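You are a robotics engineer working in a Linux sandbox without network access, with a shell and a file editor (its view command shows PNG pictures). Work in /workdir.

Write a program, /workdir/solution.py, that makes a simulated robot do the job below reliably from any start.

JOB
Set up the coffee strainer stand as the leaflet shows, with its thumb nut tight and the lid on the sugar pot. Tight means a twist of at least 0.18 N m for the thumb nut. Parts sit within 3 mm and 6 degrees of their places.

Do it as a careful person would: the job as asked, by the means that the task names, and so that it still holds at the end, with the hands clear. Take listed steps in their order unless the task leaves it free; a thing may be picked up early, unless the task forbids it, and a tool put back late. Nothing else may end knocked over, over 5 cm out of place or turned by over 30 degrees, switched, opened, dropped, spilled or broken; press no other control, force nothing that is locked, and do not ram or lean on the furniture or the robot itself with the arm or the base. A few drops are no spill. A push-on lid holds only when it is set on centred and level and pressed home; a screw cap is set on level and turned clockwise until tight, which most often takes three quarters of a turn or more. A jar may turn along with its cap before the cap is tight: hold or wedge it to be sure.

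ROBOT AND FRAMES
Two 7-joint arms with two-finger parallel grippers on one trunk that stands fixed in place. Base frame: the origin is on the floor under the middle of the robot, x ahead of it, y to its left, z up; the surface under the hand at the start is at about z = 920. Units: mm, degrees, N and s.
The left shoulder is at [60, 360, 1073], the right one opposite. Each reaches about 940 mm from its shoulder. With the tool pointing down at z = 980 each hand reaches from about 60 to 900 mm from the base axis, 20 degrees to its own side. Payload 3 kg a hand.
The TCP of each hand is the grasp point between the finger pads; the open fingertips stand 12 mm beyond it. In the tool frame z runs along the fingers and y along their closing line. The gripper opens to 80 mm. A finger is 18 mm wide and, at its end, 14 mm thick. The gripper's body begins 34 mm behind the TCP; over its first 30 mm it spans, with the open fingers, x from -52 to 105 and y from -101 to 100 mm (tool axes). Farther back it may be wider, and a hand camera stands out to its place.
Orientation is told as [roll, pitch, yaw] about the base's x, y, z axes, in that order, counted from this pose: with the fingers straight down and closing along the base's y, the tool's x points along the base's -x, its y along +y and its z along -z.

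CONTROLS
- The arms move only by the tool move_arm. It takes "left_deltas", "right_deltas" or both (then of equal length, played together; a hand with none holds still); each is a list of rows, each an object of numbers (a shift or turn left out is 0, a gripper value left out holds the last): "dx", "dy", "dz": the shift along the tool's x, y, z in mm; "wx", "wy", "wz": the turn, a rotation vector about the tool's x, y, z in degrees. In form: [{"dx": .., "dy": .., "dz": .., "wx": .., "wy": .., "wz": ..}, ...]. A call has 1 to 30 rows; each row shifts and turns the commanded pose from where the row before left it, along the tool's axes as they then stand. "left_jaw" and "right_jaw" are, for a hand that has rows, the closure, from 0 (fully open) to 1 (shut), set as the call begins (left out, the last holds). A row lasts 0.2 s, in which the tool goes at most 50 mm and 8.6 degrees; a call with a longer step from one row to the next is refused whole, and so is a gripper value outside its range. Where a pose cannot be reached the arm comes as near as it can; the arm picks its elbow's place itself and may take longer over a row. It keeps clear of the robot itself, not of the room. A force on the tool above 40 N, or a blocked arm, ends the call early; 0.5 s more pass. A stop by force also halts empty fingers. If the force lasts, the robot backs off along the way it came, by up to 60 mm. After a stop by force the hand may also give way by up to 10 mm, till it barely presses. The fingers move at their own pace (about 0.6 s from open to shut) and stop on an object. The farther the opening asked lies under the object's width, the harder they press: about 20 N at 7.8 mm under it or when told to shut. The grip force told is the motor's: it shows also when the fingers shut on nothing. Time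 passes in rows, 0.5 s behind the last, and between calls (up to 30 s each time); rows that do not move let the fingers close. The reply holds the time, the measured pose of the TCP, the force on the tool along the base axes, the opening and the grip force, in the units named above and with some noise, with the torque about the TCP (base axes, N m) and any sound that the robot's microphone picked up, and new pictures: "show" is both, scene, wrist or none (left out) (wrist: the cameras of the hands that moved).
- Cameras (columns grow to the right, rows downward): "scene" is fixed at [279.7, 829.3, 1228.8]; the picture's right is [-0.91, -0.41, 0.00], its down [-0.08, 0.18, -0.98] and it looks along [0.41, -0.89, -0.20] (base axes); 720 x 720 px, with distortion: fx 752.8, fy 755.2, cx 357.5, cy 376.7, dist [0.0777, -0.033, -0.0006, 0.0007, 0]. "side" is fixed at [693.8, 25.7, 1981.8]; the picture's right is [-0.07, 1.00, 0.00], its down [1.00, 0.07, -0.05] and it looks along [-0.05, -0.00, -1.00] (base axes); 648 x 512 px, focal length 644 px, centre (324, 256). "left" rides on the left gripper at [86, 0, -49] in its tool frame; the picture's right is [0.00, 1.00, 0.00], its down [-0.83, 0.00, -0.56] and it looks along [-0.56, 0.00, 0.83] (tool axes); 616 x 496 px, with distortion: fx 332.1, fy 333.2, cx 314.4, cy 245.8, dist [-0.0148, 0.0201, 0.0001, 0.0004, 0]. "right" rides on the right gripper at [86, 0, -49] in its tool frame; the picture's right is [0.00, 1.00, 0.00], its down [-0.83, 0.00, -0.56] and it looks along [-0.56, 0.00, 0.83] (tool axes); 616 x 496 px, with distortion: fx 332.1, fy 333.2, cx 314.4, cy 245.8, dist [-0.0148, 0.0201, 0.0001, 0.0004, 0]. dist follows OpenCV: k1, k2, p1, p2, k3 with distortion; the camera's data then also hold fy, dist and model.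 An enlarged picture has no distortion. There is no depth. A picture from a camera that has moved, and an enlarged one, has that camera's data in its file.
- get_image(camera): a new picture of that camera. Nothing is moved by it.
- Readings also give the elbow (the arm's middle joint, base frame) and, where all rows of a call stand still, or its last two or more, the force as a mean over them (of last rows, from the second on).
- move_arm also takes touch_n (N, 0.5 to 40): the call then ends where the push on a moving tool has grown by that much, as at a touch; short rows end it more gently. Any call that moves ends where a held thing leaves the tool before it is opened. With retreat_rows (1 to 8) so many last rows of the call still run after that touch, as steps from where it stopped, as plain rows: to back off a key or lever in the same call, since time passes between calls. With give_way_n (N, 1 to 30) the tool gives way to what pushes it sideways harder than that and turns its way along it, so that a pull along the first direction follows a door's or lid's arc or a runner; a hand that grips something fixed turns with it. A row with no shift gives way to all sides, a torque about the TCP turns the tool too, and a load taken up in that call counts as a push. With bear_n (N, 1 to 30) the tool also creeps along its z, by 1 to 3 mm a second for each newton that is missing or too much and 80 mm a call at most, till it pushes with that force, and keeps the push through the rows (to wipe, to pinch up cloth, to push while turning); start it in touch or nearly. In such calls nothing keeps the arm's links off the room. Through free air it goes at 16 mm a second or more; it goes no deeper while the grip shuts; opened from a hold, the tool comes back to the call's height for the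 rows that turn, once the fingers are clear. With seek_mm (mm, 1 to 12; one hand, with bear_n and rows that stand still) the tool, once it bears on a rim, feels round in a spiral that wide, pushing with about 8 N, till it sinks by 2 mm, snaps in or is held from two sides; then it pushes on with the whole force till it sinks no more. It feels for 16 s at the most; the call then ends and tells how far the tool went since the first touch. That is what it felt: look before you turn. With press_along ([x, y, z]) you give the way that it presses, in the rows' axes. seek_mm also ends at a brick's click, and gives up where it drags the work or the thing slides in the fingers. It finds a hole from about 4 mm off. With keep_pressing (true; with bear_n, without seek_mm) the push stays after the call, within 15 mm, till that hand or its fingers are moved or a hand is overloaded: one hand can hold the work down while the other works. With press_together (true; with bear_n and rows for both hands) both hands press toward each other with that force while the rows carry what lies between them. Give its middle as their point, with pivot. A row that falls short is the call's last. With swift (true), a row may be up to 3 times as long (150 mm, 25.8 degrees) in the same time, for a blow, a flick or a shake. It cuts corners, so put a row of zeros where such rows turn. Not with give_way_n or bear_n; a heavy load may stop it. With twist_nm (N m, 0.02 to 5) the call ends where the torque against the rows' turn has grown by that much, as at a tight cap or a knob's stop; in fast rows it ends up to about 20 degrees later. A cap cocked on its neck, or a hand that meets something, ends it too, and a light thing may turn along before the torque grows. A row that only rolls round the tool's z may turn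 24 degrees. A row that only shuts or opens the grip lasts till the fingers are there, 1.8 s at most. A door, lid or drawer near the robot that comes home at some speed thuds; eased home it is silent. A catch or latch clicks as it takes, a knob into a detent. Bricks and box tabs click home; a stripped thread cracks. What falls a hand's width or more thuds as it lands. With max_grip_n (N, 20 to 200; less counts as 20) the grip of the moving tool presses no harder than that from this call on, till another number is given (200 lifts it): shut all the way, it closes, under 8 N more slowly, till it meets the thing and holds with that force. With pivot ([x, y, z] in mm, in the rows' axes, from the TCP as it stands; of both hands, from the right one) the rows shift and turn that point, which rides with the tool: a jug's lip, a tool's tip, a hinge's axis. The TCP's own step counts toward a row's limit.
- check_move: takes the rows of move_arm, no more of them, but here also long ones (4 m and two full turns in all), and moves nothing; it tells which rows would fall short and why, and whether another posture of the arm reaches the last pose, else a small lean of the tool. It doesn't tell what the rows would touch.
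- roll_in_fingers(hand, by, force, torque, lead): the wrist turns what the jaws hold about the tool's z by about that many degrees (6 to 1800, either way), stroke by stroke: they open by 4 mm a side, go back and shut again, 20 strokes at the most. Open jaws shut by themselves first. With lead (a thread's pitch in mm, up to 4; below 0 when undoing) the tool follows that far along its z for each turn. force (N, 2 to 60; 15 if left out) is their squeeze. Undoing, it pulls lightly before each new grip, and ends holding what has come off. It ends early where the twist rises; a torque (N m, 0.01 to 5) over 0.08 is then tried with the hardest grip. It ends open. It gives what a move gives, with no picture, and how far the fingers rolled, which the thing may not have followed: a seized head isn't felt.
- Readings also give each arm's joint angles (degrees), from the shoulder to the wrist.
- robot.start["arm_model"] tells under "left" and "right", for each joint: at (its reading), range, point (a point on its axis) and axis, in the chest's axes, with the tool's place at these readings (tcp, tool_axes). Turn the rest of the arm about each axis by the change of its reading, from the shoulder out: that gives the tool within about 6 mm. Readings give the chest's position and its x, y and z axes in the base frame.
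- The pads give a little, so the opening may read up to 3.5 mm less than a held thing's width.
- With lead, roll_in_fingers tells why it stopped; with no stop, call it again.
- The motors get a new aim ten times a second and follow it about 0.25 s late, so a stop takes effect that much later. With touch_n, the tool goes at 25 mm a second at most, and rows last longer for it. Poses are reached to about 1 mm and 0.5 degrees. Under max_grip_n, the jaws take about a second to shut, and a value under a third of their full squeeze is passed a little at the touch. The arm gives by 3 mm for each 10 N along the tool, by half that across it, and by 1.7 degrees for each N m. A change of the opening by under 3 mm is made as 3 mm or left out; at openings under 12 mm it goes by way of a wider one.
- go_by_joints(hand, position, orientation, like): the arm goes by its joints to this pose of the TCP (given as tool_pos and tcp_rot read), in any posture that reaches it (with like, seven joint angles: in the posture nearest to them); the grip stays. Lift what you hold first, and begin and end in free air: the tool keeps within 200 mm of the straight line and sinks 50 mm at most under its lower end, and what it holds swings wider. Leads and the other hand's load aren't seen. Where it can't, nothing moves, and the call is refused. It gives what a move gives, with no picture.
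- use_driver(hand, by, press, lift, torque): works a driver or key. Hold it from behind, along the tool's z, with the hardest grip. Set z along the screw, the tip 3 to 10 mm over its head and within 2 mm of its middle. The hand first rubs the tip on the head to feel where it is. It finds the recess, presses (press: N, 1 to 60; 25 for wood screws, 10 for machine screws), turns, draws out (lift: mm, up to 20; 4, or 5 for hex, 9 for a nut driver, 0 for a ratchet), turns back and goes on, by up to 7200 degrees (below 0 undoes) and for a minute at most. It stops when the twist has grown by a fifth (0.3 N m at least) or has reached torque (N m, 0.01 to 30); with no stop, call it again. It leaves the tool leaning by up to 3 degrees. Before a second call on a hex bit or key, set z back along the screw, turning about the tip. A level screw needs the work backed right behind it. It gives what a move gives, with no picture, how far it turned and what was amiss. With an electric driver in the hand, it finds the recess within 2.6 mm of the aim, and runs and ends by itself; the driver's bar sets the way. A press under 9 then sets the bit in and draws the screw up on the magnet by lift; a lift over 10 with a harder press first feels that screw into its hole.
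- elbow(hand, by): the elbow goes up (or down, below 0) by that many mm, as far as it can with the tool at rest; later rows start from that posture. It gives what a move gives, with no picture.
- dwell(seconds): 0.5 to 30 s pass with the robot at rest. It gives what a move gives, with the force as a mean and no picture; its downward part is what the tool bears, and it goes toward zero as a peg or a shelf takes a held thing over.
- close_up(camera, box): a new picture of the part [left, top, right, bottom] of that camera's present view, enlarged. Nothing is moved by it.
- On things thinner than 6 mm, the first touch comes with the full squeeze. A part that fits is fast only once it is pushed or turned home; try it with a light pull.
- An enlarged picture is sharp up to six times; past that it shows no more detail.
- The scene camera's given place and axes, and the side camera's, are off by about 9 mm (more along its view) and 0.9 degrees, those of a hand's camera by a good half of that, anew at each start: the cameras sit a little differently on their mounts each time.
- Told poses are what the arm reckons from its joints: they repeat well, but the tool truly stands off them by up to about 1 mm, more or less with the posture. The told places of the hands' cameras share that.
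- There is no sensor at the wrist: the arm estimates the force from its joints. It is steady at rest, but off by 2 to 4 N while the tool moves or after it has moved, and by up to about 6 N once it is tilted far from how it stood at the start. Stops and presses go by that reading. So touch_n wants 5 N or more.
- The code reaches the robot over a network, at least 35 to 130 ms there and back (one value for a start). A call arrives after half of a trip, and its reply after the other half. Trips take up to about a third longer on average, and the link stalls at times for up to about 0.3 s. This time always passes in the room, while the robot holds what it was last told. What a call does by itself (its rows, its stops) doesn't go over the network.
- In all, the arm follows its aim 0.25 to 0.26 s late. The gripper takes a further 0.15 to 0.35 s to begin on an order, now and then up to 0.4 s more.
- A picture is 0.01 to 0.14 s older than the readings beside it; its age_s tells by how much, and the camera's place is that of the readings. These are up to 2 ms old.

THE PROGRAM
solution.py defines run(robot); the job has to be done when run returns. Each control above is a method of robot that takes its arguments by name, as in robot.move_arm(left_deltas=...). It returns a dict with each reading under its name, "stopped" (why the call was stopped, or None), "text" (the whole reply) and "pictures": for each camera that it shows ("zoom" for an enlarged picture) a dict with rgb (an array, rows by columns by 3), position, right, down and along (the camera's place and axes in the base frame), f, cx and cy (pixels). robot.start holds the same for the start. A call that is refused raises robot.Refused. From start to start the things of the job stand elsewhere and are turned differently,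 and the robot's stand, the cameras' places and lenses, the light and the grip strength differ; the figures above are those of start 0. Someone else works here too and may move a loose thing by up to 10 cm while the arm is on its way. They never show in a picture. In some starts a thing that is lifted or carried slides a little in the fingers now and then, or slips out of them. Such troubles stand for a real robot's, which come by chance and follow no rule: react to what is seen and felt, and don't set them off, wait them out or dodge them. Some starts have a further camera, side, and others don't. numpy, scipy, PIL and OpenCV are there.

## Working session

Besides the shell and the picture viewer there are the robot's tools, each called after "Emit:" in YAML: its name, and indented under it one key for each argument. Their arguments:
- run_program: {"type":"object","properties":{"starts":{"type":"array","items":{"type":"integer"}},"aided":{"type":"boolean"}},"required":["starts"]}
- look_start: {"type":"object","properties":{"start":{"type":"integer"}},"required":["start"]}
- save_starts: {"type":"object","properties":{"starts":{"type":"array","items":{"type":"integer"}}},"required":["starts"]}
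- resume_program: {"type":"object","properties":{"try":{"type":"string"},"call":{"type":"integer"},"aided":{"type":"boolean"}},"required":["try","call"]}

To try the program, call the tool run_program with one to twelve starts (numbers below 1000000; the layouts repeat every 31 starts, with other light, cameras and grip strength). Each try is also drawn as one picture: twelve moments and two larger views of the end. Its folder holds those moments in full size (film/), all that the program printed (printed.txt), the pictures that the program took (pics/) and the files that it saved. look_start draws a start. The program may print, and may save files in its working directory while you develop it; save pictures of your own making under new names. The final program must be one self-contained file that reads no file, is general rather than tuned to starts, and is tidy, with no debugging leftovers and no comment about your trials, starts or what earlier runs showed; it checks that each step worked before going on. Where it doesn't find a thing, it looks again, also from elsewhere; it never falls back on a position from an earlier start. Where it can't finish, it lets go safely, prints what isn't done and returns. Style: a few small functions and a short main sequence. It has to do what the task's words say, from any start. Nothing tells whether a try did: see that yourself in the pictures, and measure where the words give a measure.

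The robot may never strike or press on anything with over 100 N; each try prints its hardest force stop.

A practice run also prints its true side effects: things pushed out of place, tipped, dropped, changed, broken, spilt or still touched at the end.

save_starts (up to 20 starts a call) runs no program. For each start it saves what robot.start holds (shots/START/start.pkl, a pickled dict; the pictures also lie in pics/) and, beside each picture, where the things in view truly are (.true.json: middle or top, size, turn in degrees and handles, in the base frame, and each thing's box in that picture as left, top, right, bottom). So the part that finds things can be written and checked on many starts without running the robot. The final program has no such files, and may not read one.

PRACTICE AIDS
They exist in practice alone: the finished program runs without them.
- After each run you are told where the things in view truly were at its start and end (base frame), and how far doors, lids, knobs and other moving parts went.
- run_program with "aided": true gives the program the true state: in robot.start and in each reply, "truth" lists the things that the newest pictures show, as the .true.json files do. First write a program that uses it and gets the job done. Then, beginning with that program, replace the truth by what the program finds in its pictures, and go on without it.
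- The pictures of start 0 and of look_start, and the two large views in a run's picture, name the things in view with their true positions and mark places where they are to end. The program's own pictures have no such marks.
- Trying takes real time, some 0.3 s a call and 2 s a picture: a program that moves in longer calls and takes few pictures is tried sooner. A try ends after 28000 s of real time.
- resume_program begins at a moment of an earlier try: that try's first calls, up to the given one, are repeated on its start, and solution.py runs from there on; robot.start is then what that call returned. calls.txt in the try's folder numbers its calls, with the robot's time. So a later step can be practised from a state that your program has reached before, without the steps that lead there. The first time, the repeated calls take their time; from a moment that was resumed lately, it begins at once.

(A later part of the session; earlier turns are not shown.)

```bash
cd /workdir; cat dev/src/1_geometry.py dev/src/2_things.py dev/src/3_vision.py
```

```text
"""Sets up the coffee strainer stand, with the two hand cameras as its eyes.

Every part has a simple solid model. Parts are found by colour, measured by fitting the model's edges to the
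pictures, and looked at again before each grasp, in the hand, and after letting go.
Units: mm, degrees, N. A pose is a 4 x 4 matrix, in the robot's base frame unless a comment says otherwise.
"""
from collections import Counter, namedtuple
from contextlib import suppress
from itertools import product

import cv2
import numpy as np
from numpy.linalg import inv, norm
from scipy import ndimage
from scipy.spatial import ConvexHull
from scipy.spatial.transform import Rotation


class Trouble(Exception):
    """A step did not go as planned."""


# ---------------------------------------------------------------- poses

EYE = np.eye(4)
DOWN = np.diag([-1., 1, -1, 1])  # the tool with its fingers straight down


def pose(point=(0, 0, 0), yaw=0, pitch=0, roll=0):
    T = np.eye(4)
    T[:3, :3], T[:3, 3] = Rotation.from_euler('xyz', [roll, pitch, yaw], degrees=True).as_matrix(), point
    return T


def lift(height):
    return pose((0, 0, height))


def nudge(step):
    """The pose for a shift and a rotation vector, or the poses for many."""
    T = np.tile(EYE, (*step.shape[:-1], 1, 1))
    T[..., :3, :3], T[..., :3, 3] = Rotation.from_rotvec(step[..., 3:], degrees=True).as_matrix(), step[..., :3]
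    return T


def spins(count):
    return np.array([pose(yaw=360 * k / count) for k in range(count)])


def step_to(A, B):
    """The shift and rotation vector that lead from A to B, in the axes of A."""
    T = inv(A) @ B
    return np.r_[T[:3, 3], Rotation.from_matrix(T[:3, :3]).as_rotvec(degrees=True)]


def apply(T, points):
    """Points as a pose carries them, or as each of many poses does."""
    return points @ np.swapaxes(T[..., :3, :3], -1, -2) + (T[:, None, :3, 3] if T.ndim > 2 else T[:3, 3])


def unit(v):
    return v / (norm(v, axis=-1, keepdims=True) + 1e-9)


def wrap(angle):
    return (angle + 180) % 360 - 180


# ---------------------------------------------------------------- solids

CORNERS = np.array([(1, 1), (-1, 1), (-1, -1), (1, -1)])


def spread(length, step):
    """Evenly spaced fractions of a length, at most a step apart."""
    count = int(np.ceil(length / step))
    return (np.arange(count) + .5) / max(count, 1)


class Loft:
    """A rectangle of half sizes `half`, grown by a radius, swept along z: a box, cylinder or cone.

    `rims` tells which of its two ends have an edge that shows; `cut` makes it a hollow that is open at those ends.
    """

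    def __init__(self, z, radius, half=(0, 0), at=EYE, cut=False, rims=(0, 1)):
        self.z, self.radius, self.half = np.array(z, float), np.ones(2) * radius, np.array(half, float)
        self.at, self.back, self.cut, self.rims = at, inv(at), cut, rims
        self.ends = self.z + [50 * (2 * end - 1) * (cut and end in rims) for end in (0, 1)]

    def distance(self, points):
        p = apply(self.back, points)
        q, z = np.abs(p[:, :2]) - self.half, p[:, 2]
        side = norm(np.maximum(q, 0), axis=1) + np.minimum(q.max(1), 0) - np.interp(z, self.z, self.radius)
        end = np.maximum(self.ends[0] - z, z - self.ends[1])
        return np.hypot(np.maximum(side, 0), np.maximum(end, 0)) + np.minimum(np.maximum(side, end), 0)

    def outline(self, level, step):
        """Points round the wall at a fraction of the height, and their outward normals."""
        core, quarters = [], []
        for k, (a, b) in enumerate(zip(CORNERS * self.half, np.roll(CORNERS, -1, 0) * self.half)):
            arc, side = spread(self.radius.max() * np.pi / 2, step), spread(norm(b - a), step)
            core += [a] * len(arc) + [a + (b - a) * t for t in side]
            quarters += list(k + arc) + [k + 1] * len(side)
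        return self.wall(np.array(core), np.array(quarters) * np.pi / 2, level)

    def wall(self, core, angles, level):
        normals = np.c_[np.cos(angles), np.sin(angles), 0 * angles]
        z, radius = (np.interp(level, (0, 1), ends) * np.ones((len(angles), 1)) for ends in (self.z, self.radius))
        return np.c_[core, z] + normals * radius, normals

    def skin(self, step):
        rings = [self.outline(level, step)[0] for level in np.r_[0, spread(np.ptp(self.z), step), 1]]
        sizes = spread(self.half.min() + self.radius.max(), step)
        caps = [ring * (size, size, 1) for ring in (rings[0], rings[-1]) for size in sizes]
        return apply(self.at, np.vstack(rings + caps))

    def edges(self, eye, step):
        """Points on the edges that may show from `eye`, their tangents, and a point beside each adjoining face."""
        found = []
        for end in self.rims:
            points, normals = self.outline(end, step)
            out, up = normals * (-1 if self.cut else 1), np.array([0, 0, 2 * end - 1])
            found.append((points, np.cross((0, 0, 1), normals), points + .7 * out - .3 * up, points + .7 * up - .3 * out))
        levels = spread(np.ptp(self.z), step)
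        for core, angle in [] if self.cut else self.flanks(apply(self.back, eye)):
            (foot, head), (out, _) = self.wall(np.array([core] * 2), np.array([angle] * 2), np.array([[0], [1]]))
            points = foot + (head - foot) * levels[:, None]
            found.append((points, np.tile(unit(head - foot), (len(levels), 1)), points + .7 * out, points + .7 * out))
        points, tangents, *beside = (np.vstack([f[k] for f in found] + [np.zeros((0, 3))]) for k in range(4))
        return apply(self.at, points), tangents @ self.at[:3, :3].T, *(apply(self.at, p) for p in beside)

    def flanks(self, eye):
        """Where the lengthwise edges run: where the line of sight grazes the wall, and at a box's near corner."""
        radius = self.radius[0] + (eye[2] - self.z[0]) * (self.radius[1] - self.radius[0]) / np.ptp(self.z)
        sights = [(core, eye[:2] - core) for core in np.unique(CORNERS * self.half, axis=0)]
        grazes = [(core, np.arctan2(v[1], v[0]) + side * np.arccos(radius / norm(v)))
                  for core, v in sights if abs(radius) < norm(v) for side in (1, -1)]
        if not self.half.any():
            return grazes
        corners = [(c * self.half, np.arctan2(c[1], c[0])) for c in CORNERS
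                   if radius <= 2 and np.all(c * eye[:2] > self.half + radius)]
        return corners + [(core, angle) for core, angle in grazes if np.all(core * (np.cos(angle), np.sin(angle)) >= 0)]


def carve(lofts, points):
    """The signed distance of points from the solid that the lofts make up, taken in their order."""
    distance = np.full(len(points), np.inf)
    for loft in lofts:
        distance = np.maximum(distance, -loft.distance(points)) if loft.cut else np.minimum(distance, loft.distance(points))
    return distance


class Thing:
    """A solid whose `painted` lofts have a known colour, and which looks alike after each of `turns`.

    It is laid out in the pose `rest`; `falls` are the other turns in which it comes to lie on the table.
    """

    def __init__(self, colour, painted, bare=(), rest=EYE, turns=spins(1), falls=()):
        self.colour, self.painted, self.lofts = np.array(colour), painted, [*painted, *bare]
        self.rest, self.turns, self.round = rest, np.array(turns), len(turns) > 4
        self.hulls = [loft.skin(10) for loft in self.lofts if not loft.cut]
        self.low, self.high = np.vstack(self.hulls).min(0) - 1, np.vstack(self.hulls).max(0) + 1
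        self.step = max(2, norm(self.high - self.low) / 40)
        self.skin = np.vstack([self.surface(loft) for loft in self.lofts if not loft.cut])
        self.patches = [self.surface(loft) for loft in painted if not loft.cut]
        self.falls = [self.lying(turn) for turn in falls]

    def surface(self, loft):
        points = loft.skin(2 * self.step)
        return points[np.abs(carve(self.lofts, points)) < .3]

    def normals(self, points):
        return unit(np.stack([carve(self.lofts, points + d) - carve(self.lofts, points - d) for d in np.eye(3) / 2], axis=1))

    def lying(self, turn):
        """The pose in which it touches the table, centred on the origin, once it is turned so."""
        points = apply(turn, self.skin)
        return pose((*-points[:, :2].mean(0), -points[:, 2].min())) @ turn

    def upright(self, T):
        """Whether the pose has it the way up that it is laid out."""
        return ((T @ self.turns)[:, 2, :3] @ self.rest[2, :3]).max() > .99

    def distance(self, points, limit):
        """The signed distance of points from the solid, or `limit` if that is less."""
        near = np.all((points > self.low - limit) & (points < self.high + limit), axis=-1)
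        distance = np.full(near.shape, float(limit))
        if near.any():
            distance[near] = np.minimum(limit, carve(self.lofts, points[near]))
        return distance

    def edges(self, eye):
        points, tangents, *beside = map(np.vstack, zip(*(loft.edges(eye, self.step) for loft in self.lofts)))
        real = (np.abs(carve(self.lofts, points)) < .3) & np.all([carve(self.lofts, p) > .1 for p in beside], axis=0)
        return points[real], tangents[real]


# ---------------------------------------------------------------- the things of the job

# Ranges of log(R/G), log(G/B) and log(G), each taken relative to the table top.
STONE = (-.3, -.065), (-.12, .2), (-1.5, 1.2)
WOOD = (.15, .7), (.1, .7), (-1.5, 2)
YELLOW = (-.05, .45), (.6, 3), (-1.5, 2)
BLUE = (-3, -.25), (-3, -.22), (-3, 2)
RED = (.3, 3), (-.3, .15), (-1.5, 2)
WHITE = (-.25, .1), (-.2, .3), (.55, 4)

MUG_SPOT, POT_SPOT, POST_SPOT = pose((-40, -24, 0)), pose((60, -15, 0)), pose((-40, 47, 0))
RING_SPOT, HANDLE = pose((0, -71, 0)), pose((0, 0, 11), pitch=90)
ON_SIDE, ON_HEAD = pose(roll=90), pose(roll=180)

THINGS = {
    'base': Thing(STONE, [Loft((0, 28), 14.4, (90.6, 55.6), rims=(1,)),
                          Loft((23, 28), 29.1, at=MUG_SPOT, cut=True, rims=(1,)),
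                          Loft((23, 28), 26.1, at=POT_SPOT, cut=True, rims=(1,)),
                          Loft((7, 28), .25, (8, 8), at=POST_SPOT, cut=True, rims=(1,))]),
    'post': Thing(WOOD, [Loft((0, 21), 1, (7, 7)), Loft((21, 156), 1, (10, 10)), Loft((156, 169), 1, (6, 6))],
                  [Loft((169, 184), 3)], rest=pose((-92, 0, 11), pitch=90), turns=spins(4)),
    'mug': Thing(BLUE, [Loft((0, 58), 28, rims=(1,)), Loft((20, 46), 3.2, at=pose((47.5, 0, 0)), rims=()),
                        Loft((27, 43), 3.2, at=pose((0, 0, 16), pitch=90), rims=()),
                        Loft((27, 43), 3.2, at=pose((0, 0, 50), pitch=90), rims=()),
                        Loft((4, 58), 25.8, cut=True, rims=(1,))],
                 falls=[ON_SIDE @ pose(yaw=-31.5), ON_SIDE @ pose(yaw=211.5), ON_HEAD]),
    'pot': Thing(YELLOW, [Loft((0, 45.6), 25, rims=(1,)), Loft((25, 45.6), 21.4, cut=True, rims=(1,))],
                 turns=spins(24), falls=[ON_SIDE, ON_HEAD]),
    'lid': Thing(YELLOW, [Loft((0, 7), (18.75, 20.5), rims=(0,)), Loft((7, 10), 25), Loft((10, 13), (25, 7), rims=()),
                          Loft((13, 27), 7, rims=(0,)), Loft((27, 29), (7, 5))], turns=spins(24), falls=[pose(roll=136.6)]),
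    'ring arm': Thing(WOOD, [Loft((0, 14), 40, at=RING_SPOT), Loft((0, 14), 1, (15, 33), at=pose((0, -17, 0))),
                             Loft((0, 14), 29, at=RING_SPOT, cut=True), Loft((0, 14), .3, (7, 7), cut=True)],
                      rest=pose((0, 47, 0)), turns=[EYE, pose((0, 0, 14), pitch=180)]),
    'nut': Thing(YELLOW, [Loft((0, 4), 9, rims=(0,)), Loft((4, 15), 13.5), Loft((15, 16), (13.5, 12.5), rims=(1,)),
                          Loft((0, 16), 3.3, cut=True, rims=(1,))], turns=spins(24), falls=[ON_SIDE, ON_HEAD]),
    'strainer': Thing(RED, [Loft((49, 101), 6, at=HANDLE, rims=()), Loft((101, 103), (6, 4), at=HANDLE, rims=(1,))],
                      [Loft((0, 2), 34), Loft((-58, 0), (4, 26), rims=()), Loft((-8, 2), (21, 24.5), cut=True, rims=(1,))],
                      rest=lift(70), falls=[pose(pitch=18, roll=62), pose(pitch=18, roll=-62), pose(pitch=-10, roll=180)]),
    'beaker': Thing(WHITE, [Loft((0, 70), 32)]),
    'leaflet': Thing(WHITE, [Loft((0, 24), 1, (209, 3), at=pose((0, 4, -1), roll=-35))],
                     [Loft((0, 322), 1, (209, 3), at=pose((0, 4, -1), roll=-35))]),
}


# ---------------------------------------------------------------- seeing

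AREA = (300, 1100), (-480, 540)  # the part of the table that is searched, in x and y
FINGER = np.array([(x, y * np.interp(z, (-24, -4), (27.5, 14)), z) for x, y, z in
                   product(np.linspace(-9.5, 9.5, 5), np.linspace(0, 1, 5), np.linspace(-34, 12, 11))])


def fingers(gap):
    """Points of the two fingers in the tool's frame."""
    return [(FINGER + (0, gap / 2, 0)) * (1, side, 1) for side in (1, -1)]


class Camera:
    """What is learnt about a hand's camera: how it truly sits on its mount, and the table's colour in it."""

    def __init__(self):
        self.mount, self.tint = EYE, None


class View:
    """An undistorted picture from a hand's camera."""

    def __init__(self, picture, camera, tool, gap, table):
        self.camera, self.tool, self.gap, self.told = camera, tool, gap, pose(picture['position'])
        self.told[:3, :3] = Rotation.from_matrix(np.c_[picture['right'], picture['down'], picture['along']]).as_matrix()
        self.lens = np.array([[picture['f'], 0, picture['cx']], [0, picture.get('fy', picture['f']), picture['cy']], [0, 0, 1]])
        size, distortion = picture['rgb'].shape[1::-1], np.array(picture.get('dist', np.zeros(5)))
        maps = cv2.initUndistortRectifyMap(self.lens, distortion, None, self.lens, size, cv2.CV_32FC1)
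        rgb = cv2.remap(picture['rgb'], *maps, cv2.INTER_CUBIC, borderMode=cv2.BORDER_REPLICATE).astype(np.float32)
        self.lab = cv2.cvtColor(rgb / 255, cv2.COLOR_RGB2Lab) * np.float32([1, 1.5, 1.5])
        red, green, blue = np.log(cv2.GaussianBlur(rgb, (0, 0), 1) + 4).transpose(2, 0, 1)
        self.tone = np.dstack([red - green, green - blue, green])
        self.measure_table(table)

    @property
    def pose(self):
        return self.told @ self.camera.mount

    def pixels(self, points, shift=EYE):
        p = apply(inv(self.pose @ shift), points) @ self.lens.T
        return p[..., :2] / np.maximum(p[..., 2:], 1)

    def sample(self, image, points):
        u, v = np.moveaxis(np.round(self.pixels(points)).astype(int), -1, 0)
        return image[v.clip(0, image.shape[0] - 1), u.clip(0, image.shape[1] - 1)]

    def covered(self, hulls):
        """The pixels at the border, and those near to the outlines of sets of points."""
        mask = np.zeros(self.tone.shape[:2], np.uint8)
        for points in hulls:
            points = points[apply(inv(self.pose), points)[:, 2] > 20]
            if len(points):
                cv2.fillConvexPoly(mask, cv2.convexHull(np.int32(self.pixels(points))), 1)
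        return cv2.dilate(mask, np.ones((9, 9)), borderValue=1) > 0

    @property
< truncated lines 300-317 >
...t picture edge across it, its normal, and whether there is one."""
        pixels = self.pixels(points)
        along = unit(self.pixels(points + .1 * tangents) - pixels)
        across, offsets = along[:, ::-1] * (-1, 1), np.arange(-reach - 2, reach + 2.01, .5)
        lines = pixels[:, None] + across[:, None] * offsets[:, None]
        profile = np.mean([cv2.remap(self.lab, np.float32(lines + k * along[:, None]), None, cv2.INTER_LINEAR,
                                     borderMode=cv2.BORDER_REPLICATE) for k in (-1, 0, 1)], axis=0)
        slope = norm(ndimage.gaussian_filter1d(profile, 1.5, axis=1, order=1), axis=2) * 2
        before, peak, after, offsets = slope[:, :-2], slope[:, 1:-1], slope[:, 2:], offsets[1:-1]
        merit = peak * ((peak >= before) & (peak > after) & (abs(offsets) <= reach)) * np.exp(-(offsets / reach) ** 2)
        best = np.arange(len(points)), merit.argmax(1)
        fine = .25 * (before - after)[best] / np.minimum((before - 2 * peak + after)[best], -1e-6)
        return pixels + across * (offsets[best[1]] + fine.clip(-.25, .25))[:, None], across, merit[best] > 1.2

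    def plan(self, image, height, cell, area=AREA):
        """The image as it falls on the level plane at a height; rows run along y and columns along x."""
        plane = np.array([[cell, 0, area[0][0]], [0, cell, area[1][0]], [0, 0, height], [0, 0, 1]])
        size = tuple(int((high - low) / cell) for low, high in area)
        return cv2.warpPerspective(np.float32(image), self.lens @ inv(self.pose)[:3] @ plane, size,
                                   flags=cv2.INTER_LINEAR | cv2.WARP_INVERSE_MAP)


def colour_guesses(thing, rest, views, floor, area=AREA):
    """Poses in which a thing that rests so on the floor level covers its colour best, each also the other way round."""
    paint, symmetric = apply(rest, np.vstack(thing.patches)), thing.round and abs(rest[2, 2]) > .99
    rest = pose((*-paint[:, :2].mean(0), 0)) @ rest
    radius = norm(paint[:, :2] - paint[:, :2].mean(0), axis=1).max()
    cell, heights = max(1.5, radius / 25), paint[:, 2].min() + np.ptp(paint[:, 2]) * np.array([.2, .5, .8])
    plans = [sum(view.plan(view.coloured(thing), floor + z, cell, area) for view in views) /
             np.maximum(1, sum(view.plan(view.open, floor + z, cell, area) for view in views)) for z in heights]
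    span = np.arange(-int(radius / cell) - 5, int(radius / cell) + 6) * cell
    grid = np.array(list(product(heights, span, span)))[:, ::-1]
    peaks = []
    for yaw in [0] if symmetric else range(0, 360, 5):
        distance = carve(thing.painted, apply(inv(pose(yaw=yaw) @ rest), grid)).reshape(3, len(span), len(span))
        body, halo = np.float32(distance < cell / 2), np.float32(abs(distance.min(0) - 3 * cell) < 1.5 * cell)
        score = sum(cv2.filter2D(plan, -1, layer) for plan, layer in zip(plans, body)) / body.sum()
        score -= cv2.filter2D(np.min(plans, axis=0), -1, halo) / halo.sum()
        tops = np.argwhere((score > max(.15, .4 * score.max())) & (score == cv2.dilate(score, np.ones((15, 15)))))
        peaks += [(score[row, col], area[0][0] + col * cell, area[1][0] + row * cell, yaw) for row, col in tops]
    kept = []
    for _, x, y, yaw in sorted(peaks, reverse=True):
        if len(kept) < 5 and all(np.hypot(x - a, y - b) > radius / 3 or abs(wrap(yaw - c)) > 30 for a, b, c in kept):
            kept.append((x, y, yaw))
    return [pose((x, y, floor), yaw + flip) @ rest for x, y, yaw in kept for flip in ([0] if symmetric else [0, 180])]


def least_misfit(misfit, x, weights, blur, slack):
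    """Robust least squares; `slack` tells how far each unknown is expected to be from zero."""
    for _ in range(4):
        error = misfit(x)
        slopes = np.stack([(misfit(x + change) - error) * 1e3 for change in np.eye(len(x)) / 1e3], axis=1)
        trust, prior = weights / (blur ** 2 + error ** 2), 1 / np.square(slack)
        x = x - np.linalg.solve(slopes.T * trust @ slopes + np.diag(prior), slopes.T @ (trust * error) + prior * x)
    return x


Fit = namedtuple('Fit', 'pose share mount')  # share: how much of the model's edges the pictures bear out; nan if none shows
ON_TABLE = 10, 10, .3, .02, .02, 10          # how far a pose may be off: shifts along and turns about x, y and z
UNCALIBRATED = 10, 10, 12, .5, .5, 10
STEADY = 1, 1, .5, .05, .05, .3
LOOSE = 2, 2, 1, 2, 2, 3
FALLEN = 6, 6, 6, 10, 10, 10
IN_HAND = .7, .7, .7, .3, 1.5, .3
MOUNT = 5, 5, 10, .5, .5, .5


class Scene:
    """Where the things are believed to be."""

    def __init__(self):
        self.table, self.at = 920., {}

    def distance(self, points, limit, without=()):
        """The distance of points from the nearest thing, or `limit` if that is less."""
        distances = [THINGS[name].distance(apply(inv(T), points), limit) for name, T in self.at.items() if name not in without]
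        return np.min(distances + [np.full(points.shape[:-1], limit)], axis=0)

    def shown(self, name, T, points, view):
        """Which of a thing's own points the view shows, were the thing in the pose T."""
        points = apply(T, points)
        shown = view.sample(view.open, points)
        sights = view.pose[:3, 3] - points[shown]
        depths = np.minimum(np.r_[1:16, 16:260:4], norm(sights, axis=1)[:, None])
        rays = points[shown, None] + unit(sights)[:, None] * depths[..., None]
        distance = np.minimum(self.distance(rays, 2, [name]) - 1, THINGS[name].distance(apply(inv(T), rays), 1))
        shown[shown] = distance.min(1) > -.15
        return shown

    def marks(self, name, T, views):
        """For each view that shows the thing: the view, and the points and tangents of the edges it shows."""
        marks = []
        for view in views:
            points, tangents = THINGS[name].edges(apply(inv(T), view.pose[:3, 3]))
            shown = self.shown(name, T, points, view)
            if shown.sum() > 10:
                marks.append((view, points[shown], tangents[shown]))
        return marks

    def colour_share(self, name, T, view):
        """How much of the thing's painted patches has its colour in the view; None if that shows too little of them."""
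        coloured, shares = cv2.dilate(np.uint8(view.coloured(THINGS[name])), np.ones((5, 5))), []
        for patch in THINGS[name].patches:
            patch = patch[::1 + len(patch) // 150]
            shown = self.shown(name, T, patch, view)
            if shown.mean() > .12:
                shares.append(view.sample(coloured, apply(T, patch[shown])).mean())
        return np.mean(shares) if shares else None

    def fit(self, name, T, views, slack, reach=4, axes=None):
        """Moves the pose T till the model's edges lie on the pictures' edges, which are sought up to `reach` away.

        `slack` holds for the frame `axes` (the base's axes at the thing, if none). Six more values free the camera's
        mount; the edges are then first sought in each view by itself.
        """
        marks, axes = self.marks(name, T, views), pose(T[:3, 3]) if axes is None else axes
        if not marks:
            return Fit(T, np.nan, EYE)
        x = np.zeros(len(slack))

        def poses(x):
            return axes @ nudge(x[:6]) @ inv(axes) @ T, nudge(x[6:]) if len(x) > 6 else EYE

        def misfit(x):
            moved, mount = poses(x)
            return np.concatenate([((view.pixels(apply(moved, points), mount) - pixels) * across).sum(1)
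                                   for (view, points, _), (pixels, across, _) in zip(marks, snaps)])

        scale = np.median([view.lens[0, 0] / norm(apply(T, points.mean(0)) - view.pose[:3, 3]) for view, points, _ in marks])
        seen = [self.sighting(name, T, view) if len(x) > 6 else T for view, _, _ in marks]
        for width in np.geomspace(max(2, reach * scale), 2, 5):
            snaps = [view.snap(apply(S, points), tangents @ S[:3, :3].T, width) for S, (view, points, tangents) in zip(seen, marks)]
            weights = np.concatenate([found * min(1, 12 / len(found)) for _, _, found in snaps])
            x = least_misfit(misfit, x, weights, max(width / 4, .2 * scale), slack)
            moved, mount = poses(x)
            seen = [view.pose @ inv(mount) @ inv(view.pose) @ moved for view, _, _ in marks]
        share = np.mean((weights > 0) & (abs(misfit(x)) < max(.8, .5 * scale)))
        return Fit(moved @ pose(yaw=-step_to(T, moved)[5] * THINGS[name].round), share, mount)

    def sighting(self, name, T, view):
        """Where a thing seems to be in the view of a camera that may be well off its told place."""
        guesses = [pose((x, y, 0)) @ T for x, y in product((0, -18, 18), repeat=2)]
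        return max((self.fit(name, guess, [view], UNCALIBRATED, 16) for guess in guesses), key=lambda fit: fit.share).pose

    def likeness(self, name, T, views, slack=ON_TABLE):
        """How well the edges and colours in the views agree with the thing lying about there, from 0 to 1."""
        scores = []
        for view in views:
            fit = self.fit(name, T, [view], slack, max(5, THINGS[name].step, 1.5 * slack[2]))
            colour = self.colour_share(name, fit.pose, view)
            if fit.share > 0 and colour is not None:
                scores.append(fit.share * colour)
        return np.mean(scores) if scores else 0

    def search(self, name, views, slack=ON_TABLE):
        """Looks all over the table for a thing, and notes where it is. Tells whether it was found."""
        thing = THINGS[name]
        guesses = [T for T in colour_guesses(thing, thing.rest, views, self.table)
                   if self.distance(apply(T, thing.skin), 1, [name]).min() > -6]
        scores = [self.likeness(name, T, views, slack) for T in guesses]
        if max(scores, default=0) < .42:
            return False
        self.at[name] = self.fit(name, guesses[np.argmax(scores)], views, ON_TABLE, max(5, thing.step)).pose
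        return True

    def evidence(self, name, view):
        """A picture that is 1 where only this thing accounts for its colour, 0 where it may be hidden, and else -1."""
        evidence = np.float32(2 * view.coloured(THINGS[name]) - 1) * view.open
        for other in set(self.at) - {name, 'base'}:
            covered = view.covered([apply(self.at[other], hull) for hull in THINGS[other].hulls])
            if other == 'leaflet':  # its drawings have the parts' colours
                evidence[covered & (evidence > 0)] /= 2
            else:
                evidence[covered & (np.array_equal(THINGS[other].colour, THINGS[name].colour) | (evidence < 0))] = 0
        return cv2.GaussianBlur(evidence, (0, 0), 1.5)

    def spots(self, name, views, cell=4):
        """The places, at any height, where the views agree on a thing's colour; the likeliest come first."""
        evidence, corner = [self.evidence(name, view) for view in views], (AREA[0][0], AREA[1][0], self.table)
        votes = np.array([sum(view.plan(image, self.table + z, cell) for view, image in zip(views, evidence))
                          for z in range(0, 220, cell)])
        points = np.argwhere(votes > 1)[:, ::-1] * cell + corner
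        votes[votes > 1] *= (self.distance(points, 12, set(THINGS) - {'leaflet'}) >= 12) & (self.distance(points, 1, ['beaker']) > -2)
        blobs, count = ndimage.label(votes > max(1.2, .6 * votes.max()))
        order = 1 + np.argsort(-ndimage.sum(votes ** 3, blobs, range(1, count + 1)))[:3]
        return [np.array(ndimage.center_of_mass(votes * (blobs == blob)))[::-1] * cell + corner for blob in order]

    def tumble(self, name, spot, views):
        """Poses of a thing near a spot, turned any way, that cover its colour well: the best of a random search."""
        thing, random = THINGS[name], np.random.default_rng(0)
        paint, skin = random.permutation(np.vstack(thing.patches))[:100], random.permutation(thing.skin)[:100]
        normals, middle, evidence = thing.normals(paint), paint.mean(0), [self.evidence(name, view) for view in views]

        def cover(poses):
            points, total = apply(poses, paint - middle), 0
            for view, image in zip(views, evidence):
                facing = (unit(view.pose[:3, 3] - spot) @ poses[:, :3, :3] @ normals.T).clip(1e-3)
                total += np.average(view.sample(image, points), axis=1, weights=facing) / len(views)
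            return total - (self.table - apply(poses, skin - middle)[..., 2].min(1)).clip(0) / 30

        poses = pose(spot) @ nudge(np.c_[np.zeros((3000, 3)), Rotation.random(3000, 0).as_rotvec(degrees=True)])
        merits = cover(poses)
        for size in np.geomspace(1, .08, 70):
            trials = poses @ nudge(random.normal(size=(len(poses), 6)) * size * np.repeat((2.5 * thing.step, 14), 3))
            better = cover(trials)
            poses, merits = np.where((better > merits)[:, None, None], trials, poses), np.maximum(better, merits)
            best = np.argsort(-merits)[:max(400, int(.94 * len(poses)))]
            poses, merits = poses[best], merits[best]
        kept = []
        for T in poses:
            if len(kept) < 24 and all(norm((K - T)[:3, 3]) > 4 * thing.step or
                                      norm((K @ thing.turns - T)[:, :3, :3], axis=(1, 2)).min() > .5 for K in kept):
                kept.append(T)
        return [T @ pose(-middle) for T in kept]

    def merit(self, name, T, views, slack):
        """How well the views bear out a pose near T, and that pose. Of two that fit, the one with more edges is the likelier."""
        thing = THINGS[name]
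        fit = self.fit(name, self.fit(name, T, views, slack, 2 * thing.step).pose, views, slack, thing.step)
        colours = [share for share in (self.colour_share(name, fit.pose, view) for view in views) if share is not None]
        points = apply(fit.pose, thing.skin)
        afloat = min(points[:, 2].min() - self.table, self.distance(points, 20, [name]).min())
        score = fit.share * np.mean(colours or 0) - max(0, abs(afloat) - 1.5) / 15
        edges = sum(len(points) for _, points, _ in self.marks(name, fit.pose, views))
        return score * edges ** .25 if score > .4 else 0, fit.pose

    def settle(self, name, spot, views, expected=()):
        """Notes how a thing lies near a spot, and tells whether it is there. Rests and expected poses count a little more."""
        thing, area = THINGS[name], spot[:2, None] + (-150, 150)
        resting = [T for rest in (thing.rest, *thing.falls) for T in colour_guesses(thing, rest, views, self.table, area)
                   if thing.distance(apply(inv(T), spot[None]), 30)[0] < 30]
        kinds = (resting, ON_TABLE, 1.1), (expected, FALLEN, 1.1), (self.tumble(name, spot, views), FALLEN, 1)
        found = [(*self.merit(name, T, views, slack), slack, weight) for guesses, slack, weight in kinds for T in guesses]
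        merit, T, slack, _ = max(found, key=lambda item: item[0] * item[3])
        if merit:
            self.at[name] = self.fit(name, T, views, slack, 2).pose
        return merit > 0
```

```bash
cd /workdir; sed -n 50,78p dev/src/3_vision.py; cat dev/src/4_arm.py dev/src/5_plan.py dev/src/6_arm.py
```

```text
        for points in hulls:
            points = points[apply(inv(self.pose), points)[:, 2] > 20]
            if len(points):
                cv2.fillConvexPoly(mask, cv2.convexHull(np.int32(self.pixels(points))), 1)
        return cv2.dilate(mask, np.ones((9, 9)), borderValue=1) > 0

    @property
    def open(self):
        """The pixels that are neither at the border nor covered by a finger."""
        return ~self.covered([apply(self.tool, finger) for finger in fingers(self.gap)])

    def measure_table(self, table):
        """Takes the table's brightness from this picture, and its colour from the camera's first one."""
        points = np.array(list(product(range(400, 850, 10), range(-300, 350, 10), [table])))
        tones = self.sample(self.tone, points)[self.sample(self.open, points)]
        tone = np.median(tones if len(tones) else self.tone[self.open], axis=0)
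        if self.camera.tint is None:
            self.camera.tint = tone[:2]
        self.tone -= np.r_[self.camera.tint, tone[2]]

    def coloured(self, thing):
        return (cv2.inRange(self.tone, *thing.colour.T) > 0) & self.open

    def snap(self, points, tangents, reach):
        """For each point of a model's edge: the nearest picture edge across it, its normal, and whether there is one."""
        pixels = self.pixels(points)
        along = unit(self.pixels(points + .1 * tangents) - pixels)
        across, offsets = along[:, ::-1] * (-1, 1), np.arange(-reach - 2, reach + 2.01, .5)
        lines = pixels[:, None] + across[:, None] * offsets[:, None]
# ---------------------------------------------------------------- the arms' reach and bulk

SIDE = {'left': 1, 'right': -1}
PAD, CAMERA = lift(4), np.array([86, 0, -49])  # the middle of the finger pads and the lens, in the tool's frame
HAND = np.vstack([loft.skin(9) for loft in (
    Loft((-110, -34), (16, 4), (16, 97)),                     # body
    Loft((-85, -47), 1, (11, 44), at=pose((-40, 0, 0))),      # box on its back
    Loft((-78, -46), 1, (15, 12), at=pose((90, 0, 0))),       # camera
    Loft((0, 60), 6, at=pose((30, 0, -100), pitch=58)),       # its bracket
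    Loft((-260, -110), 46),                                   # wrist
    Loft((-150, -110), 30, (0, 58)))])


def posture(hand, tools):
    """For poses of the tool, with the elbow up: the strain (over 1 is too near a limit), the wrist's place and its spin."""
    shoulder, (x, y, z, tcp) = np.array([60, 360 * SIDE[hand], 1073]), np.moveaxis(np.array(tools)[..., :3, :], -1, 0)
    forearm = unit(tcp - 207 * z - shoulder)
    for _ in range(6):
        link = unit(np.cross(z, np.cross(forearm, z)))
        wrist = tcp - 207 * z - 88 * link
        reach, out = norm(wrist - shoulder, axis=-1), unit(wrist - shoulder)
        side = unit(np.cross((0, 0, 1), out))
        dip = np.arccos(((reach ** 2 + 392.8 ** 2 - 326.6 ** 2) / (2 * reach * 392.8)).clip(-1, 1))[..., None] + np.radians(12.1)
        forearm = out * np.cos(dip) - np.cross(out, side) * np.sin(dip)
    bend, swivel = (np.degrees(np.arccos((a * b).sum(-1).clip(-1, 1))) for a, b in ((forearm, z), (np.cross(link, z), side)))
    spin = wrap(np.degrees(np.arctan2(-(link * y).sum(-1), -(link * x).sum(-1))) + 45 * SIDE[hand])
    strains = (reach - 620) / 88, (420 - reach) / 90, (45 - bend) / 38, (swivel - 60) / 45, (abs(spin) - 100) / 45
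    return np.max(strains, axis=0).clip(0), wrist, spin


def angles(hand, tool):
    """Yaw, pitch and roll of the tool, with the yaw in the turn that the wrist's range allows."""
    roll, pitch, yaw = Rotation.from_matrix((tool @ DOWN)[:3, :3]).as_euler('xyz', degrees=True)
    near = posture(hand, tool)[2] - 45 * SIDE[hand] + np.degrees(np.arctan2(tool[1, 3] - 360 * SIDE[hand], tool[0, 3] - 60))
    return np.array([near + wrap(yaw - near), pitch, roll])


def line(corners, step):
    """Tool poses along straight lines through corners (x, y, z, yaw, pitch, roll); what is held level stays level."""
    poses = []
    for a, b in zip(corners, corners[1:]):
        count = int(np.ceil(max(norm((b - a)[:3]) / step, norm((b - a)[3:]) / 6.5, 1e-6)))
        poses += [pose(p[:3], *p[3:]) @ DOWN for p in np.linspace(a, b, count + 1)[1:]]
    return poses


def viewpoint(target, distance, yaw, slope):
    """The tool's pose from which its camera looks at a point, along a yaw and down by a slope."""
    tool = pose(yaw=yaw, pitch=slope - 56) @ DOWN
    return pose(target - apply(tool, CAMERA + distance * np.array([-.56, 0, .83]))) @ tool


def bulk(hand, tool, gap):
    """Points of the hand, and the middle of the wrist joint."""
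    return apply(tool, np.vstack([HAND, *fingers(gap)])), posture(hand, tool)[1]


def clearance(scene, hand, tool, gap, without=(), load=np.zeros((0, 3))):
    """How far the hand and its load (points in the tool's frame) keep from the things, and from the table."""
    points, wrist = bulk(hand, tool, gap)
    points = np.vstack([points, apply(tool, load)])
    things = min(scene.distance(points, 30, without).min(), scene.distance(wrist[None], 100, without)[0] - 65)
    return things, min(points[:, 2].min(), wrist[2] - 65) - scene.table


# ---------------------------------------------------------------- choosing grips

Grip = namedtuple('Grip', 'tool width cost')  # the tool's pose in the part's frame; the cost of seating the part by it
Part = namedtuple('Part', 'support seat depth catch play grips rests')
Move = namedtuple('Move', 'hand grip goal final cost')
TILTS, HEADINGS = (0, 15, 25, 35, 45, -15, -30), range(0, 360, 15)
STANDOFF = 75


def grip(place, tilt, width, cost=np.inf, roll=0):
    """A grip with the pads at a place, closing along its y. A tilt above 0 raises the camera."""
    return Grip(place @ pose(roll=roll) @ pose(pitch=tilt) @ DOWN @ inv(PAD), width, cost)


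def lean(tilt):
    """Upright hands are best, and a raised camera is better than a lowered one."""
    return (tilt / (60 if tilt > 0 else 18)) ** 2


def above(level, tilt):
    """The height of the pads' middle at which the fingertips just clear a level."""
    return level + 2.5 + 8 * np.cos(np.radians(tilt)) + 9.5 * abs(np.sin(np.radians(tilt)))


def round_grips(level, width, headings=(0,)):
    """Grips across an upright round part, with the fingertips above a level."""
    return [grip(pose((0, 0, above(level, tilt)), yaw), tilt, width, lean(tilt)) for yaw, tilt in product(headings, TILTS)]


def righting_grips(middle, reach, width, headings=(0,)):
    """Grips across a fallen round part, up to `reach` from its middle toward the end that the hand is at."""
    return [grip(pose((0, 0, middle + reach * np.cos(np.radians(tilt))), yaw), side * tilt, width)
            for yaw, side, tilt in product(headings, (1, -1), (45, 60, 75, 90, 105, 120, 135, 165))]


def post_grips():
    """Slanted grips can stand the post up; the others serve to shift it on the table."""
    return [grip(pose((11 - above(0, 90 + tilt), 0, z)), tilt, 22, abs(z - 104) / 40 + abs(tilt + 50) / 60)
            for tilt, z in product((-45, -50, -60), (104, 94, 84))] + \
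           [grip(pose((-4, 0, z), pitch=-90) @ pose(yaw=yaw), tilt, 22)
            for yaw, tilt, z in product((0, 180), (0, 25), (88, 70, 106, 55, 120))]


def ring_grips():
    """Grips across the ring arm's tongue."""
    return [grip(pose((0, -8, above(0, tilt)), yaw), tilt, 32, lean(tilt)) for yaw, tilt in product((90, 270), TILTS)]


def handle_grips():
    """The camera measures the strainer best from the side of its rim."""
    return [grip(pose((60, 0, 11), yaw), tilt, 12, lean(tilt) + (roll / 50) ** 2 + yaw / 180, roll)
            for yaw, tilt, roll in product((0, 180), TILTS, range(-180, 180, 15))]


def any_grips(scene, name):
    """Grips across any two opposite faces of a part as it lies, with the fingertips above the table."""
    thing, T, depths, grips = THINGS[name], scene.at[name], np.arange(1, 70, .5), []
    for point, normal in zip(thing.skin, thing.normals(thing.skin)):
        x, y, z = T[:3, :3] @ normal
        inside = thing.distance(point - depths[:, None] * normal, 1) < 0
        for width in depths[1:][inside[:-1] & ~inside[1:]] if abs(z) < .5 else []:
            middle = apply(T, point - width / 2 * normal)
            place = pose(middle, np.degrees(np.arctan2(-x, y)), roll=np.degrees(np.arcsin(z)))
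            if width > 5 and thing.normals(np.array([point - width * normal]))[0] @ normal < -.93:
                rises = [max(0, above(scene.table, tilt) + abs(z) * (width / 2 + 17) - middle[2]) for tilt in TILTS]
                grips += [grip(inv(T) @ lift(rise) @ place, tilt, width + 1.5, lean(tilt) + norm(point - thing.skin.mean(0)) / 50)
                          for tilt, rise in zip(TILTS, rises) if rise < 6]
    return sorted(grips, key=lambda grip: grip.cost)


def tipped(name, *angles):
    """A part on the table, tipped by each of the angles. Let go there, it topples to the nearest rest."""
    return [THINGS[name].lying(pose(roll=angle)) for angle in angles]


# In the leaflet's order. `seat` is in the support's frame; a part overlaps its support by `depth`, closely by `catch`.
# It is on its seat if it is off by less than `play` in mm and twice that in degrees. `rests` are other ways to lay it down.
PARTS = {
    'post': Part('base', POST_SPOT @ lift(7), 21, 21, 5, post_grips(), []),
    'mug': Part('base', MUG_SPOT @ pose((0, 0, 23), 200), 5, 5, 2.6,
                round_grips(33, 56, HEADINGS) + righting_grips(29, 20, 56, HEADINGS), THINGS['mug'].falls[:2]),
    'pot': Part('base', POT_SPOT @ lift(23), 5, 5, 2.6, round_grips(20, 50) + righting_grips(23, 10, 50), THINGS['pot'].falls),
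    'lid': Part('pot', lift(38.6), 7, 7, 2.6, round_grips(12, 14) + righting_grips(8.5, 0, 50), tipped('lid', 45, 65, 136.6)),
    'ring arm': Part('post', lift(156), 28, 13, 5, ring_grips(), []),
    'nut': Part('post', lift(176), 8, 8, 5, round_grips(0, 26.3) + righting_grips(8, 9, 26.3), tipped('nut', 30, 52, 90, 105, 180)),
    'strainer': Part('ring arm', RING_SPOT @ lift(14), 58, 8, 2.6, handle_grips(), THINGS['strainer'].falls),
}


def seat(scene, name):
    return scene.at[PARTS[name].support] @ PARTS[name].seat


def hover(name):
    """How high a part is lifted before it goes sideways."""
    return PARTS[name].depth + 22


def leeway(scene, hand, name, tool, grip):
    """The least clearance of the barely open hand on its ways to and from a grip; 0 if it would touch anything."""
    gap, least = grip.width + 6, np.inf
    for back in map(lift, (0, -20, -45, -STANDOFF)):
        things, table = clearance(scene, hand, tool @ back, gap, [name])
        if min(things, table + 1) < 1.5 or THINGS[name].distance(bulk(hand, grip.tool @ back, gap)[0], 5).min() < 1.2:
            return 0
        least = min(least, things)
    return least * (clearance(scene, hand, lift(hover(name)) @ tool, gap, [name])[0] > 1.5)


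def efforts(scene, hand, name, tools):
    """What it costs an arm to work at poses of the tool; infinite where it can't."""
    strain = np.max([posture(hand, T)[0] for T in (tools, tools @ lift(-STANDOFF), lift(hover(name)) @ tools)], axis=0)
    lowest = (tools[..., 2, :3] @ HAND[ConvexHull(HAND).vertices].T).min(-1) + tools[..., 2, 3]
    return np.where((strain < 1) & (lowest > scene.table + 3), strain ** 2 + strain ** 6 + (1 + tools[..., 2, 2]) / 2, np.inf)


def setbacks(failed, hand, tools):
    """How often a hand has had trouble when turned about as in these poses; `failed` lists hands and poses."""
    return sum(norm((tools - tool)[..., :3, :3], axis=(-2, -1)) < .6 for other, tool in failed if other == hand)


def free_spots(scene, name):
    """Spots on the table, each with a cost that grows with the way there and with what stands near; the cheapest come first."""
    spots = np.array(list(product(range(450, 750, 60), range(-240, 400, 60), [scene.table])))
    costs = 1.3 + norm(spots - scene.at[name][:3, 3], axis=1) / 1000 - scene.distance(spots + (0, 0, 15), 130, [name]) / 130
    return [(spots[k], costs[k]) for k in np.argsort(costs)[:12]]


def stages(scene, name):
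    """Free places where a part can be laid down for another grip, each with its cost."""
    thing, rests = THINGS[name], [THINGS[name].rest] * (name != 'strainer') + PARTS[name].rests
    places = [(pose(spot) @ turn @ rest, cost + .5 * (rest is not thing.rest))
              for (spot, cost), turn, rest in product(free_spots(scene, name), spins(12), rests)]
    free = [(place, cost) for place, cost in places if scene.distance(apply(place, thing.skin), 30, [name]).min() >= 30]
    return free + [(scene.at['beaker'] @ turn @ thing.rest, .3) for turn in spins(12) if name == 'strainer']


def cheapest(costs):
    """The cheapest chain from place 0 to place 1, as pairs (place, hold), given the costs of holding the part at the places."""
    onward = np.where(np.arange(len(costs)) == 1, 0, np.inf)
    for _ in range(5):
        held = (costs + onward[:, None]).min(0)
        onward = np.minimum(onward, (costs + held).min(1) + 1)
    chain, place = [], 0
    while place != 1 and onward[place] < np.inf:
        hold = np.argmin(costs[place] + held)
        chain += [(place, hold), (place := np.argmin(costs[:, hold] + onward), hold)]
    return chain


def first_move(scene, name, goal, failed=(), stops=()):
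    """The first move of the easiest way to a goal, or None."""
    grips, turns = PARTS[name].grips, THINGS[name].turns
    places, holds = np.array([scene.at[name], goal, *(place for place, _ in stops)]), list(product(SIDE, grips))
    tools = (places[:, None] @ turns)[:, :, None] @ np.array([grip.tool for grip in grips])
    costs = np.concatenate([efforts(scene, hand, name, tools) + setbacks(failed, hand, tools) / 3 for hand in SIDE], axis=2)
    costs[1] += [grip.cost for _, grip in holds]
    costs[2:] += np.reshape([cost for _, cost in stops], (-1, 1, 1))
    least, checked = costs.min(1), set()
    while chain := [(p, np.argmin(costs[p, :, h]), h) for p, h in cheapest(least)]:
        if checked.issuperset(chain):
            (_, taken, h), (p, put, _) = chain[:2]
            hand, grip = holds[h]
            return Move(hand, grip._replace(tool=turns[taken] @ grip.tool), places[p] @ turns[put] @ inv(turns[taken]),
                        p == 1, sum(costs[link] for link in chain))
        for p, t, h in set(chain) - checked:  # what stands near the hand is reckoned only for chains that come into question
            hand, grip = holds[h]
            room = leeway(scene, hand, name, places[p] @ turns[t] @ grip.tool, grip)
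            costs[p, t, h] += max(0, 3 / room - .2) if room else np.inf
            least[p, h] = costs[p, :, h].min()
        checked.update(chain)


def way_out(scene, name, failed=()):
    """A move that takes a part into the open as it lies, by any grip; or None."""
    T = scene.at[name]
    goals = [pose(spot) @ THINGS[name].lying(pose(-T[:3, 3]) @ T) for spot, _ in free_spots(scene, name)]
    for grip, hand in product(any_grips(scene, name), SIDE):
        def works(place):
            return efforts(scene, hand, name, place @ grip.tool) < np.inf and leeway(scene, hand, name, place @ grip.tool, grip)

        if not setbacks(failed, hand, T @ grip.tool) and works(T):
            if (goal := next(filter(works, goals), None)) is not None:
                return Move(hand, grip, goal, False, grip.cost)


def plan(scene, name, failed=()):
    """The next move of a part: to its seat, or else to a place from which it is easier to bring there."""
    move = first_move(scene, name, seat(scene, name), failed)
    return move if move and move.cost < 5 else first_move(scene, name, seat(scene, name), failed, stages(scene, name))
# ---------------------------------------------------------------- one arm

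class Arm:
    """An arm, its camera, and the part that it holds."""

    def __init__(self, robot, hand, scene):
        self.robot, self.hand, self.scene, self.camera = robot, hand, scene, Camera()
        self.load, self.hold, self.origin = None, EYE, EYE  # the part's name, its pose in the tool's frame, and where it lay
        self.read(robot.start)
        self.easy_joints, self.random = self.joints, np.random.default_rng(0)

    def read(self, reply):
        roll, pitch, yaw = reply[self.hand + '_tcp_rot']
        self.tool = pose(reply[self.hand + '_tool_pos'], yaw, pitch, roll) @ DOWN
        self.gap, self.torque = reply[self.hand + '_finger_gap'], reply[self.hand + '_wrist_torque']
        self.joints = reply[self.hand + '_joint angles']
        if self.load and (self.gap < 4 or 'left the tool' in reply['text']):
            name, self.load = self.load, None
            del self.scene.at[name]
            raise Trouble(f'the {name} has slipped out of the fingers')
        if self.load:
            self.scene.at[self.load] = self.tool @ self.hold

    def send(self, poses, **options):
        """Goes through poses, one a row. Tells whether it got to the end."""
        for first in range(0, len(poses), 30):
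            batch = poses[first:first + 30]
            rows = [dict(zip(('dx', 'dy', 'dz', 'wx', 'wy', 'wz'), step_to(a, b).tolist()))
                    for a, b in zip([self.tool, *batch], batch)]
            reply = self.robot.move_arm(**{self.hand + '_deltas': rows}, **options)
            self.read(reply)
            if reply['stopped'] or norm(step_to(self.tool, batch[-1])) > 10:
                return False
        return True

    def open_to(self, gap):
        self.send([self.tool], **{self.hand + '_jaw': float(np.clip(1 - gap / 80, 0, 1))})

    def let_go(self, gap):
        """Opens the fingers a little, draws them back, and opens them wide."""
        self.load = None
        self.open_to(gap)
        self.slide(self.tool @ lift(-STANDOFF), 10)
        self.open_to(80)

    def corner(self, tool):
        return np.r_[tool[:3, 3], angles(self.hand, tool)]

    def slide(self, goal, step=25, **options):
        """Goes straight to a pose. Tells whether it got there."""
        return self.send(line([self.corner(self.tool), self.corner(goal)], step), **options)

    def room(self, tool):
        load = apply(self.hold, THINGS[self.load].skin) if self.load else np.zeros((0, 3))
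        return min(clearance(self.scene, self.hand, tool, self.gap, [self.load], load))

    def route(self, goal):
        """Poses that lead to the goal within reach and clear of all things: straight, or else higher and nearer."""
        start, end = self.corner(self.tool), self.corner(goal)
        room = min(self.room(self.tool), self.room(goal)) - 2
        strain = max(1, *posture(self.hand, [self.tool, goal])[0]) + .1
        detours = [[start, end]]
        for rise, pull in product((0, 50, 100, 160, 220), (0, .15, .3)):
            a, b = start.copy(), end.copy()
            a[2] = b[2] = max(start[2], end[2]) + rise
            pulled = [np.r_[c[:2] + pull * ((60, 360 * SIDE[self.hand]) - c[:2]), c[2:]] for c in (a, b)]
            detours += [[start, a, *pulled, b, end], [start, *pulled, end], [start, a, pulled[1], end], [start, pulled[0], b, end]]
        for margin, corners in product((20, 12, 5), detours):
            poses = line(corners, 30 if self.load else 40)
            if posture(self.hand, poses)[0].max() < strain and all(self.room(tool) >= min(room, margin) for tool in poses):
                return poses
        raise Trouble(f'the {self.hand} arm finds no clear way')

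    def aim(self, goal, held=EYE):
        """Takes out the last half millimetre by which the tool, or a pose held in it, misses the goal."""
        for _ in range(4):
            miss = step_to(self.tool @ held, goal @ held)
            if norm(miss[:3]) < .35 and norm(miss[3:]) < .4:
                break
            self.send([self.tool @ held @ nudge(.6 * miss) @ inv(held)])

    def feel_in(self):
        """Presses the held part down lightly and feels round with it till it sinks."""
        down = (-self.tool[2, :3]).tolist()
        self.read(self.robot.move_arm(**{self.hand + '_deltas': [{}, {}]}, bear_n=6, seek_mm=3, press_along=down))

    def travel(self, goal):
        if not self.send(self.route(goal)):
            raise Trouble(f'the {self.hand} arm was stopped on its way')

    def look(self):
        picture = self.robot.get_image(camera=self.hand)['pictures'][self.hand]
        return View(picture, self.camera, self.tool, self.gap, self.scene.table)

    def look_from(self, tool):
        """Takes a picture from a pose, or from as near to it as the arm reaches with ease."""
        inward = unit(np.array([60 - tool[0, 3], 360 * SIDE[self.hand] - tool[1, 3], 0]))
        poses = [pose(inward * distance) @ tool for distance in range(0, 300, 15)]
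        self.send(self.route(poses[np.argmin(posture(self.hand, poses)[0].clip(.8))]))
        return self.look()

    def viewpoints(self, target, distance):
        """Easy poses from which the camera has a free line of sight toward a place."""
        tools = [viewpoint(target, distance, yaw, slope) for yaw, slope in product(range(0, 360, 20), (42, 56, 72))]
        return [tool for tool in tools if posture(self.hand, tool)[0] < .8 and self.room(tool) > 25 and
                self.scene.distance(np.linspace(apply(tool, CAMERA), target, 30)[:18], 10).min() >= 10]

    def look_round(self, tools, count):
        """Takes pictures from some of the poses that lie far apart, not the same ones each time."""
        eyes = np.array([apply(tool, CAMERA) for tool in tools])
        chosen = [np.argmax(norm(eyes - self.random.choice(eyes), axis=1))]
        while len(chosen) < count:
            chosen.append(np.argmax(norm(eyes[:, None] - eyes[chosen], axis=2).min(1)))
        tools = sorted((tools[k] for k in chosen), key=lambda tool: angles(self.hand, tool)[0])
        ends = [norm(self.corner(tool) - self.corner(self.tool)) for tool in (tools[0], tools[-1])]
        return [self.look_from(tool) for tool in (tools if ends[0] < ends[1] else tools[::-1])]

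    @property
    def wound_up(self):
        return max(abs(self.joints[0]), abs(self.joints[2])) > 80

    def park(self):
        """Goes out of the way, and unwinds the shoulder if it has wound up."""
        place = [420, 450 * SIDE[self.hand], self.scene.table + 340]
        if norm(step_to(self.tool, pose(place) @ DOWN)) > 15:
            self.travel(pose(place) @ DOWN)
        if self.wound_up:
            with suppress(self.robot.Refused):
                self.read(self.robot.go_by_joints(hand=self.hand, position=place, orientation=[0, 0, 0], like=self.easy_joints))
```

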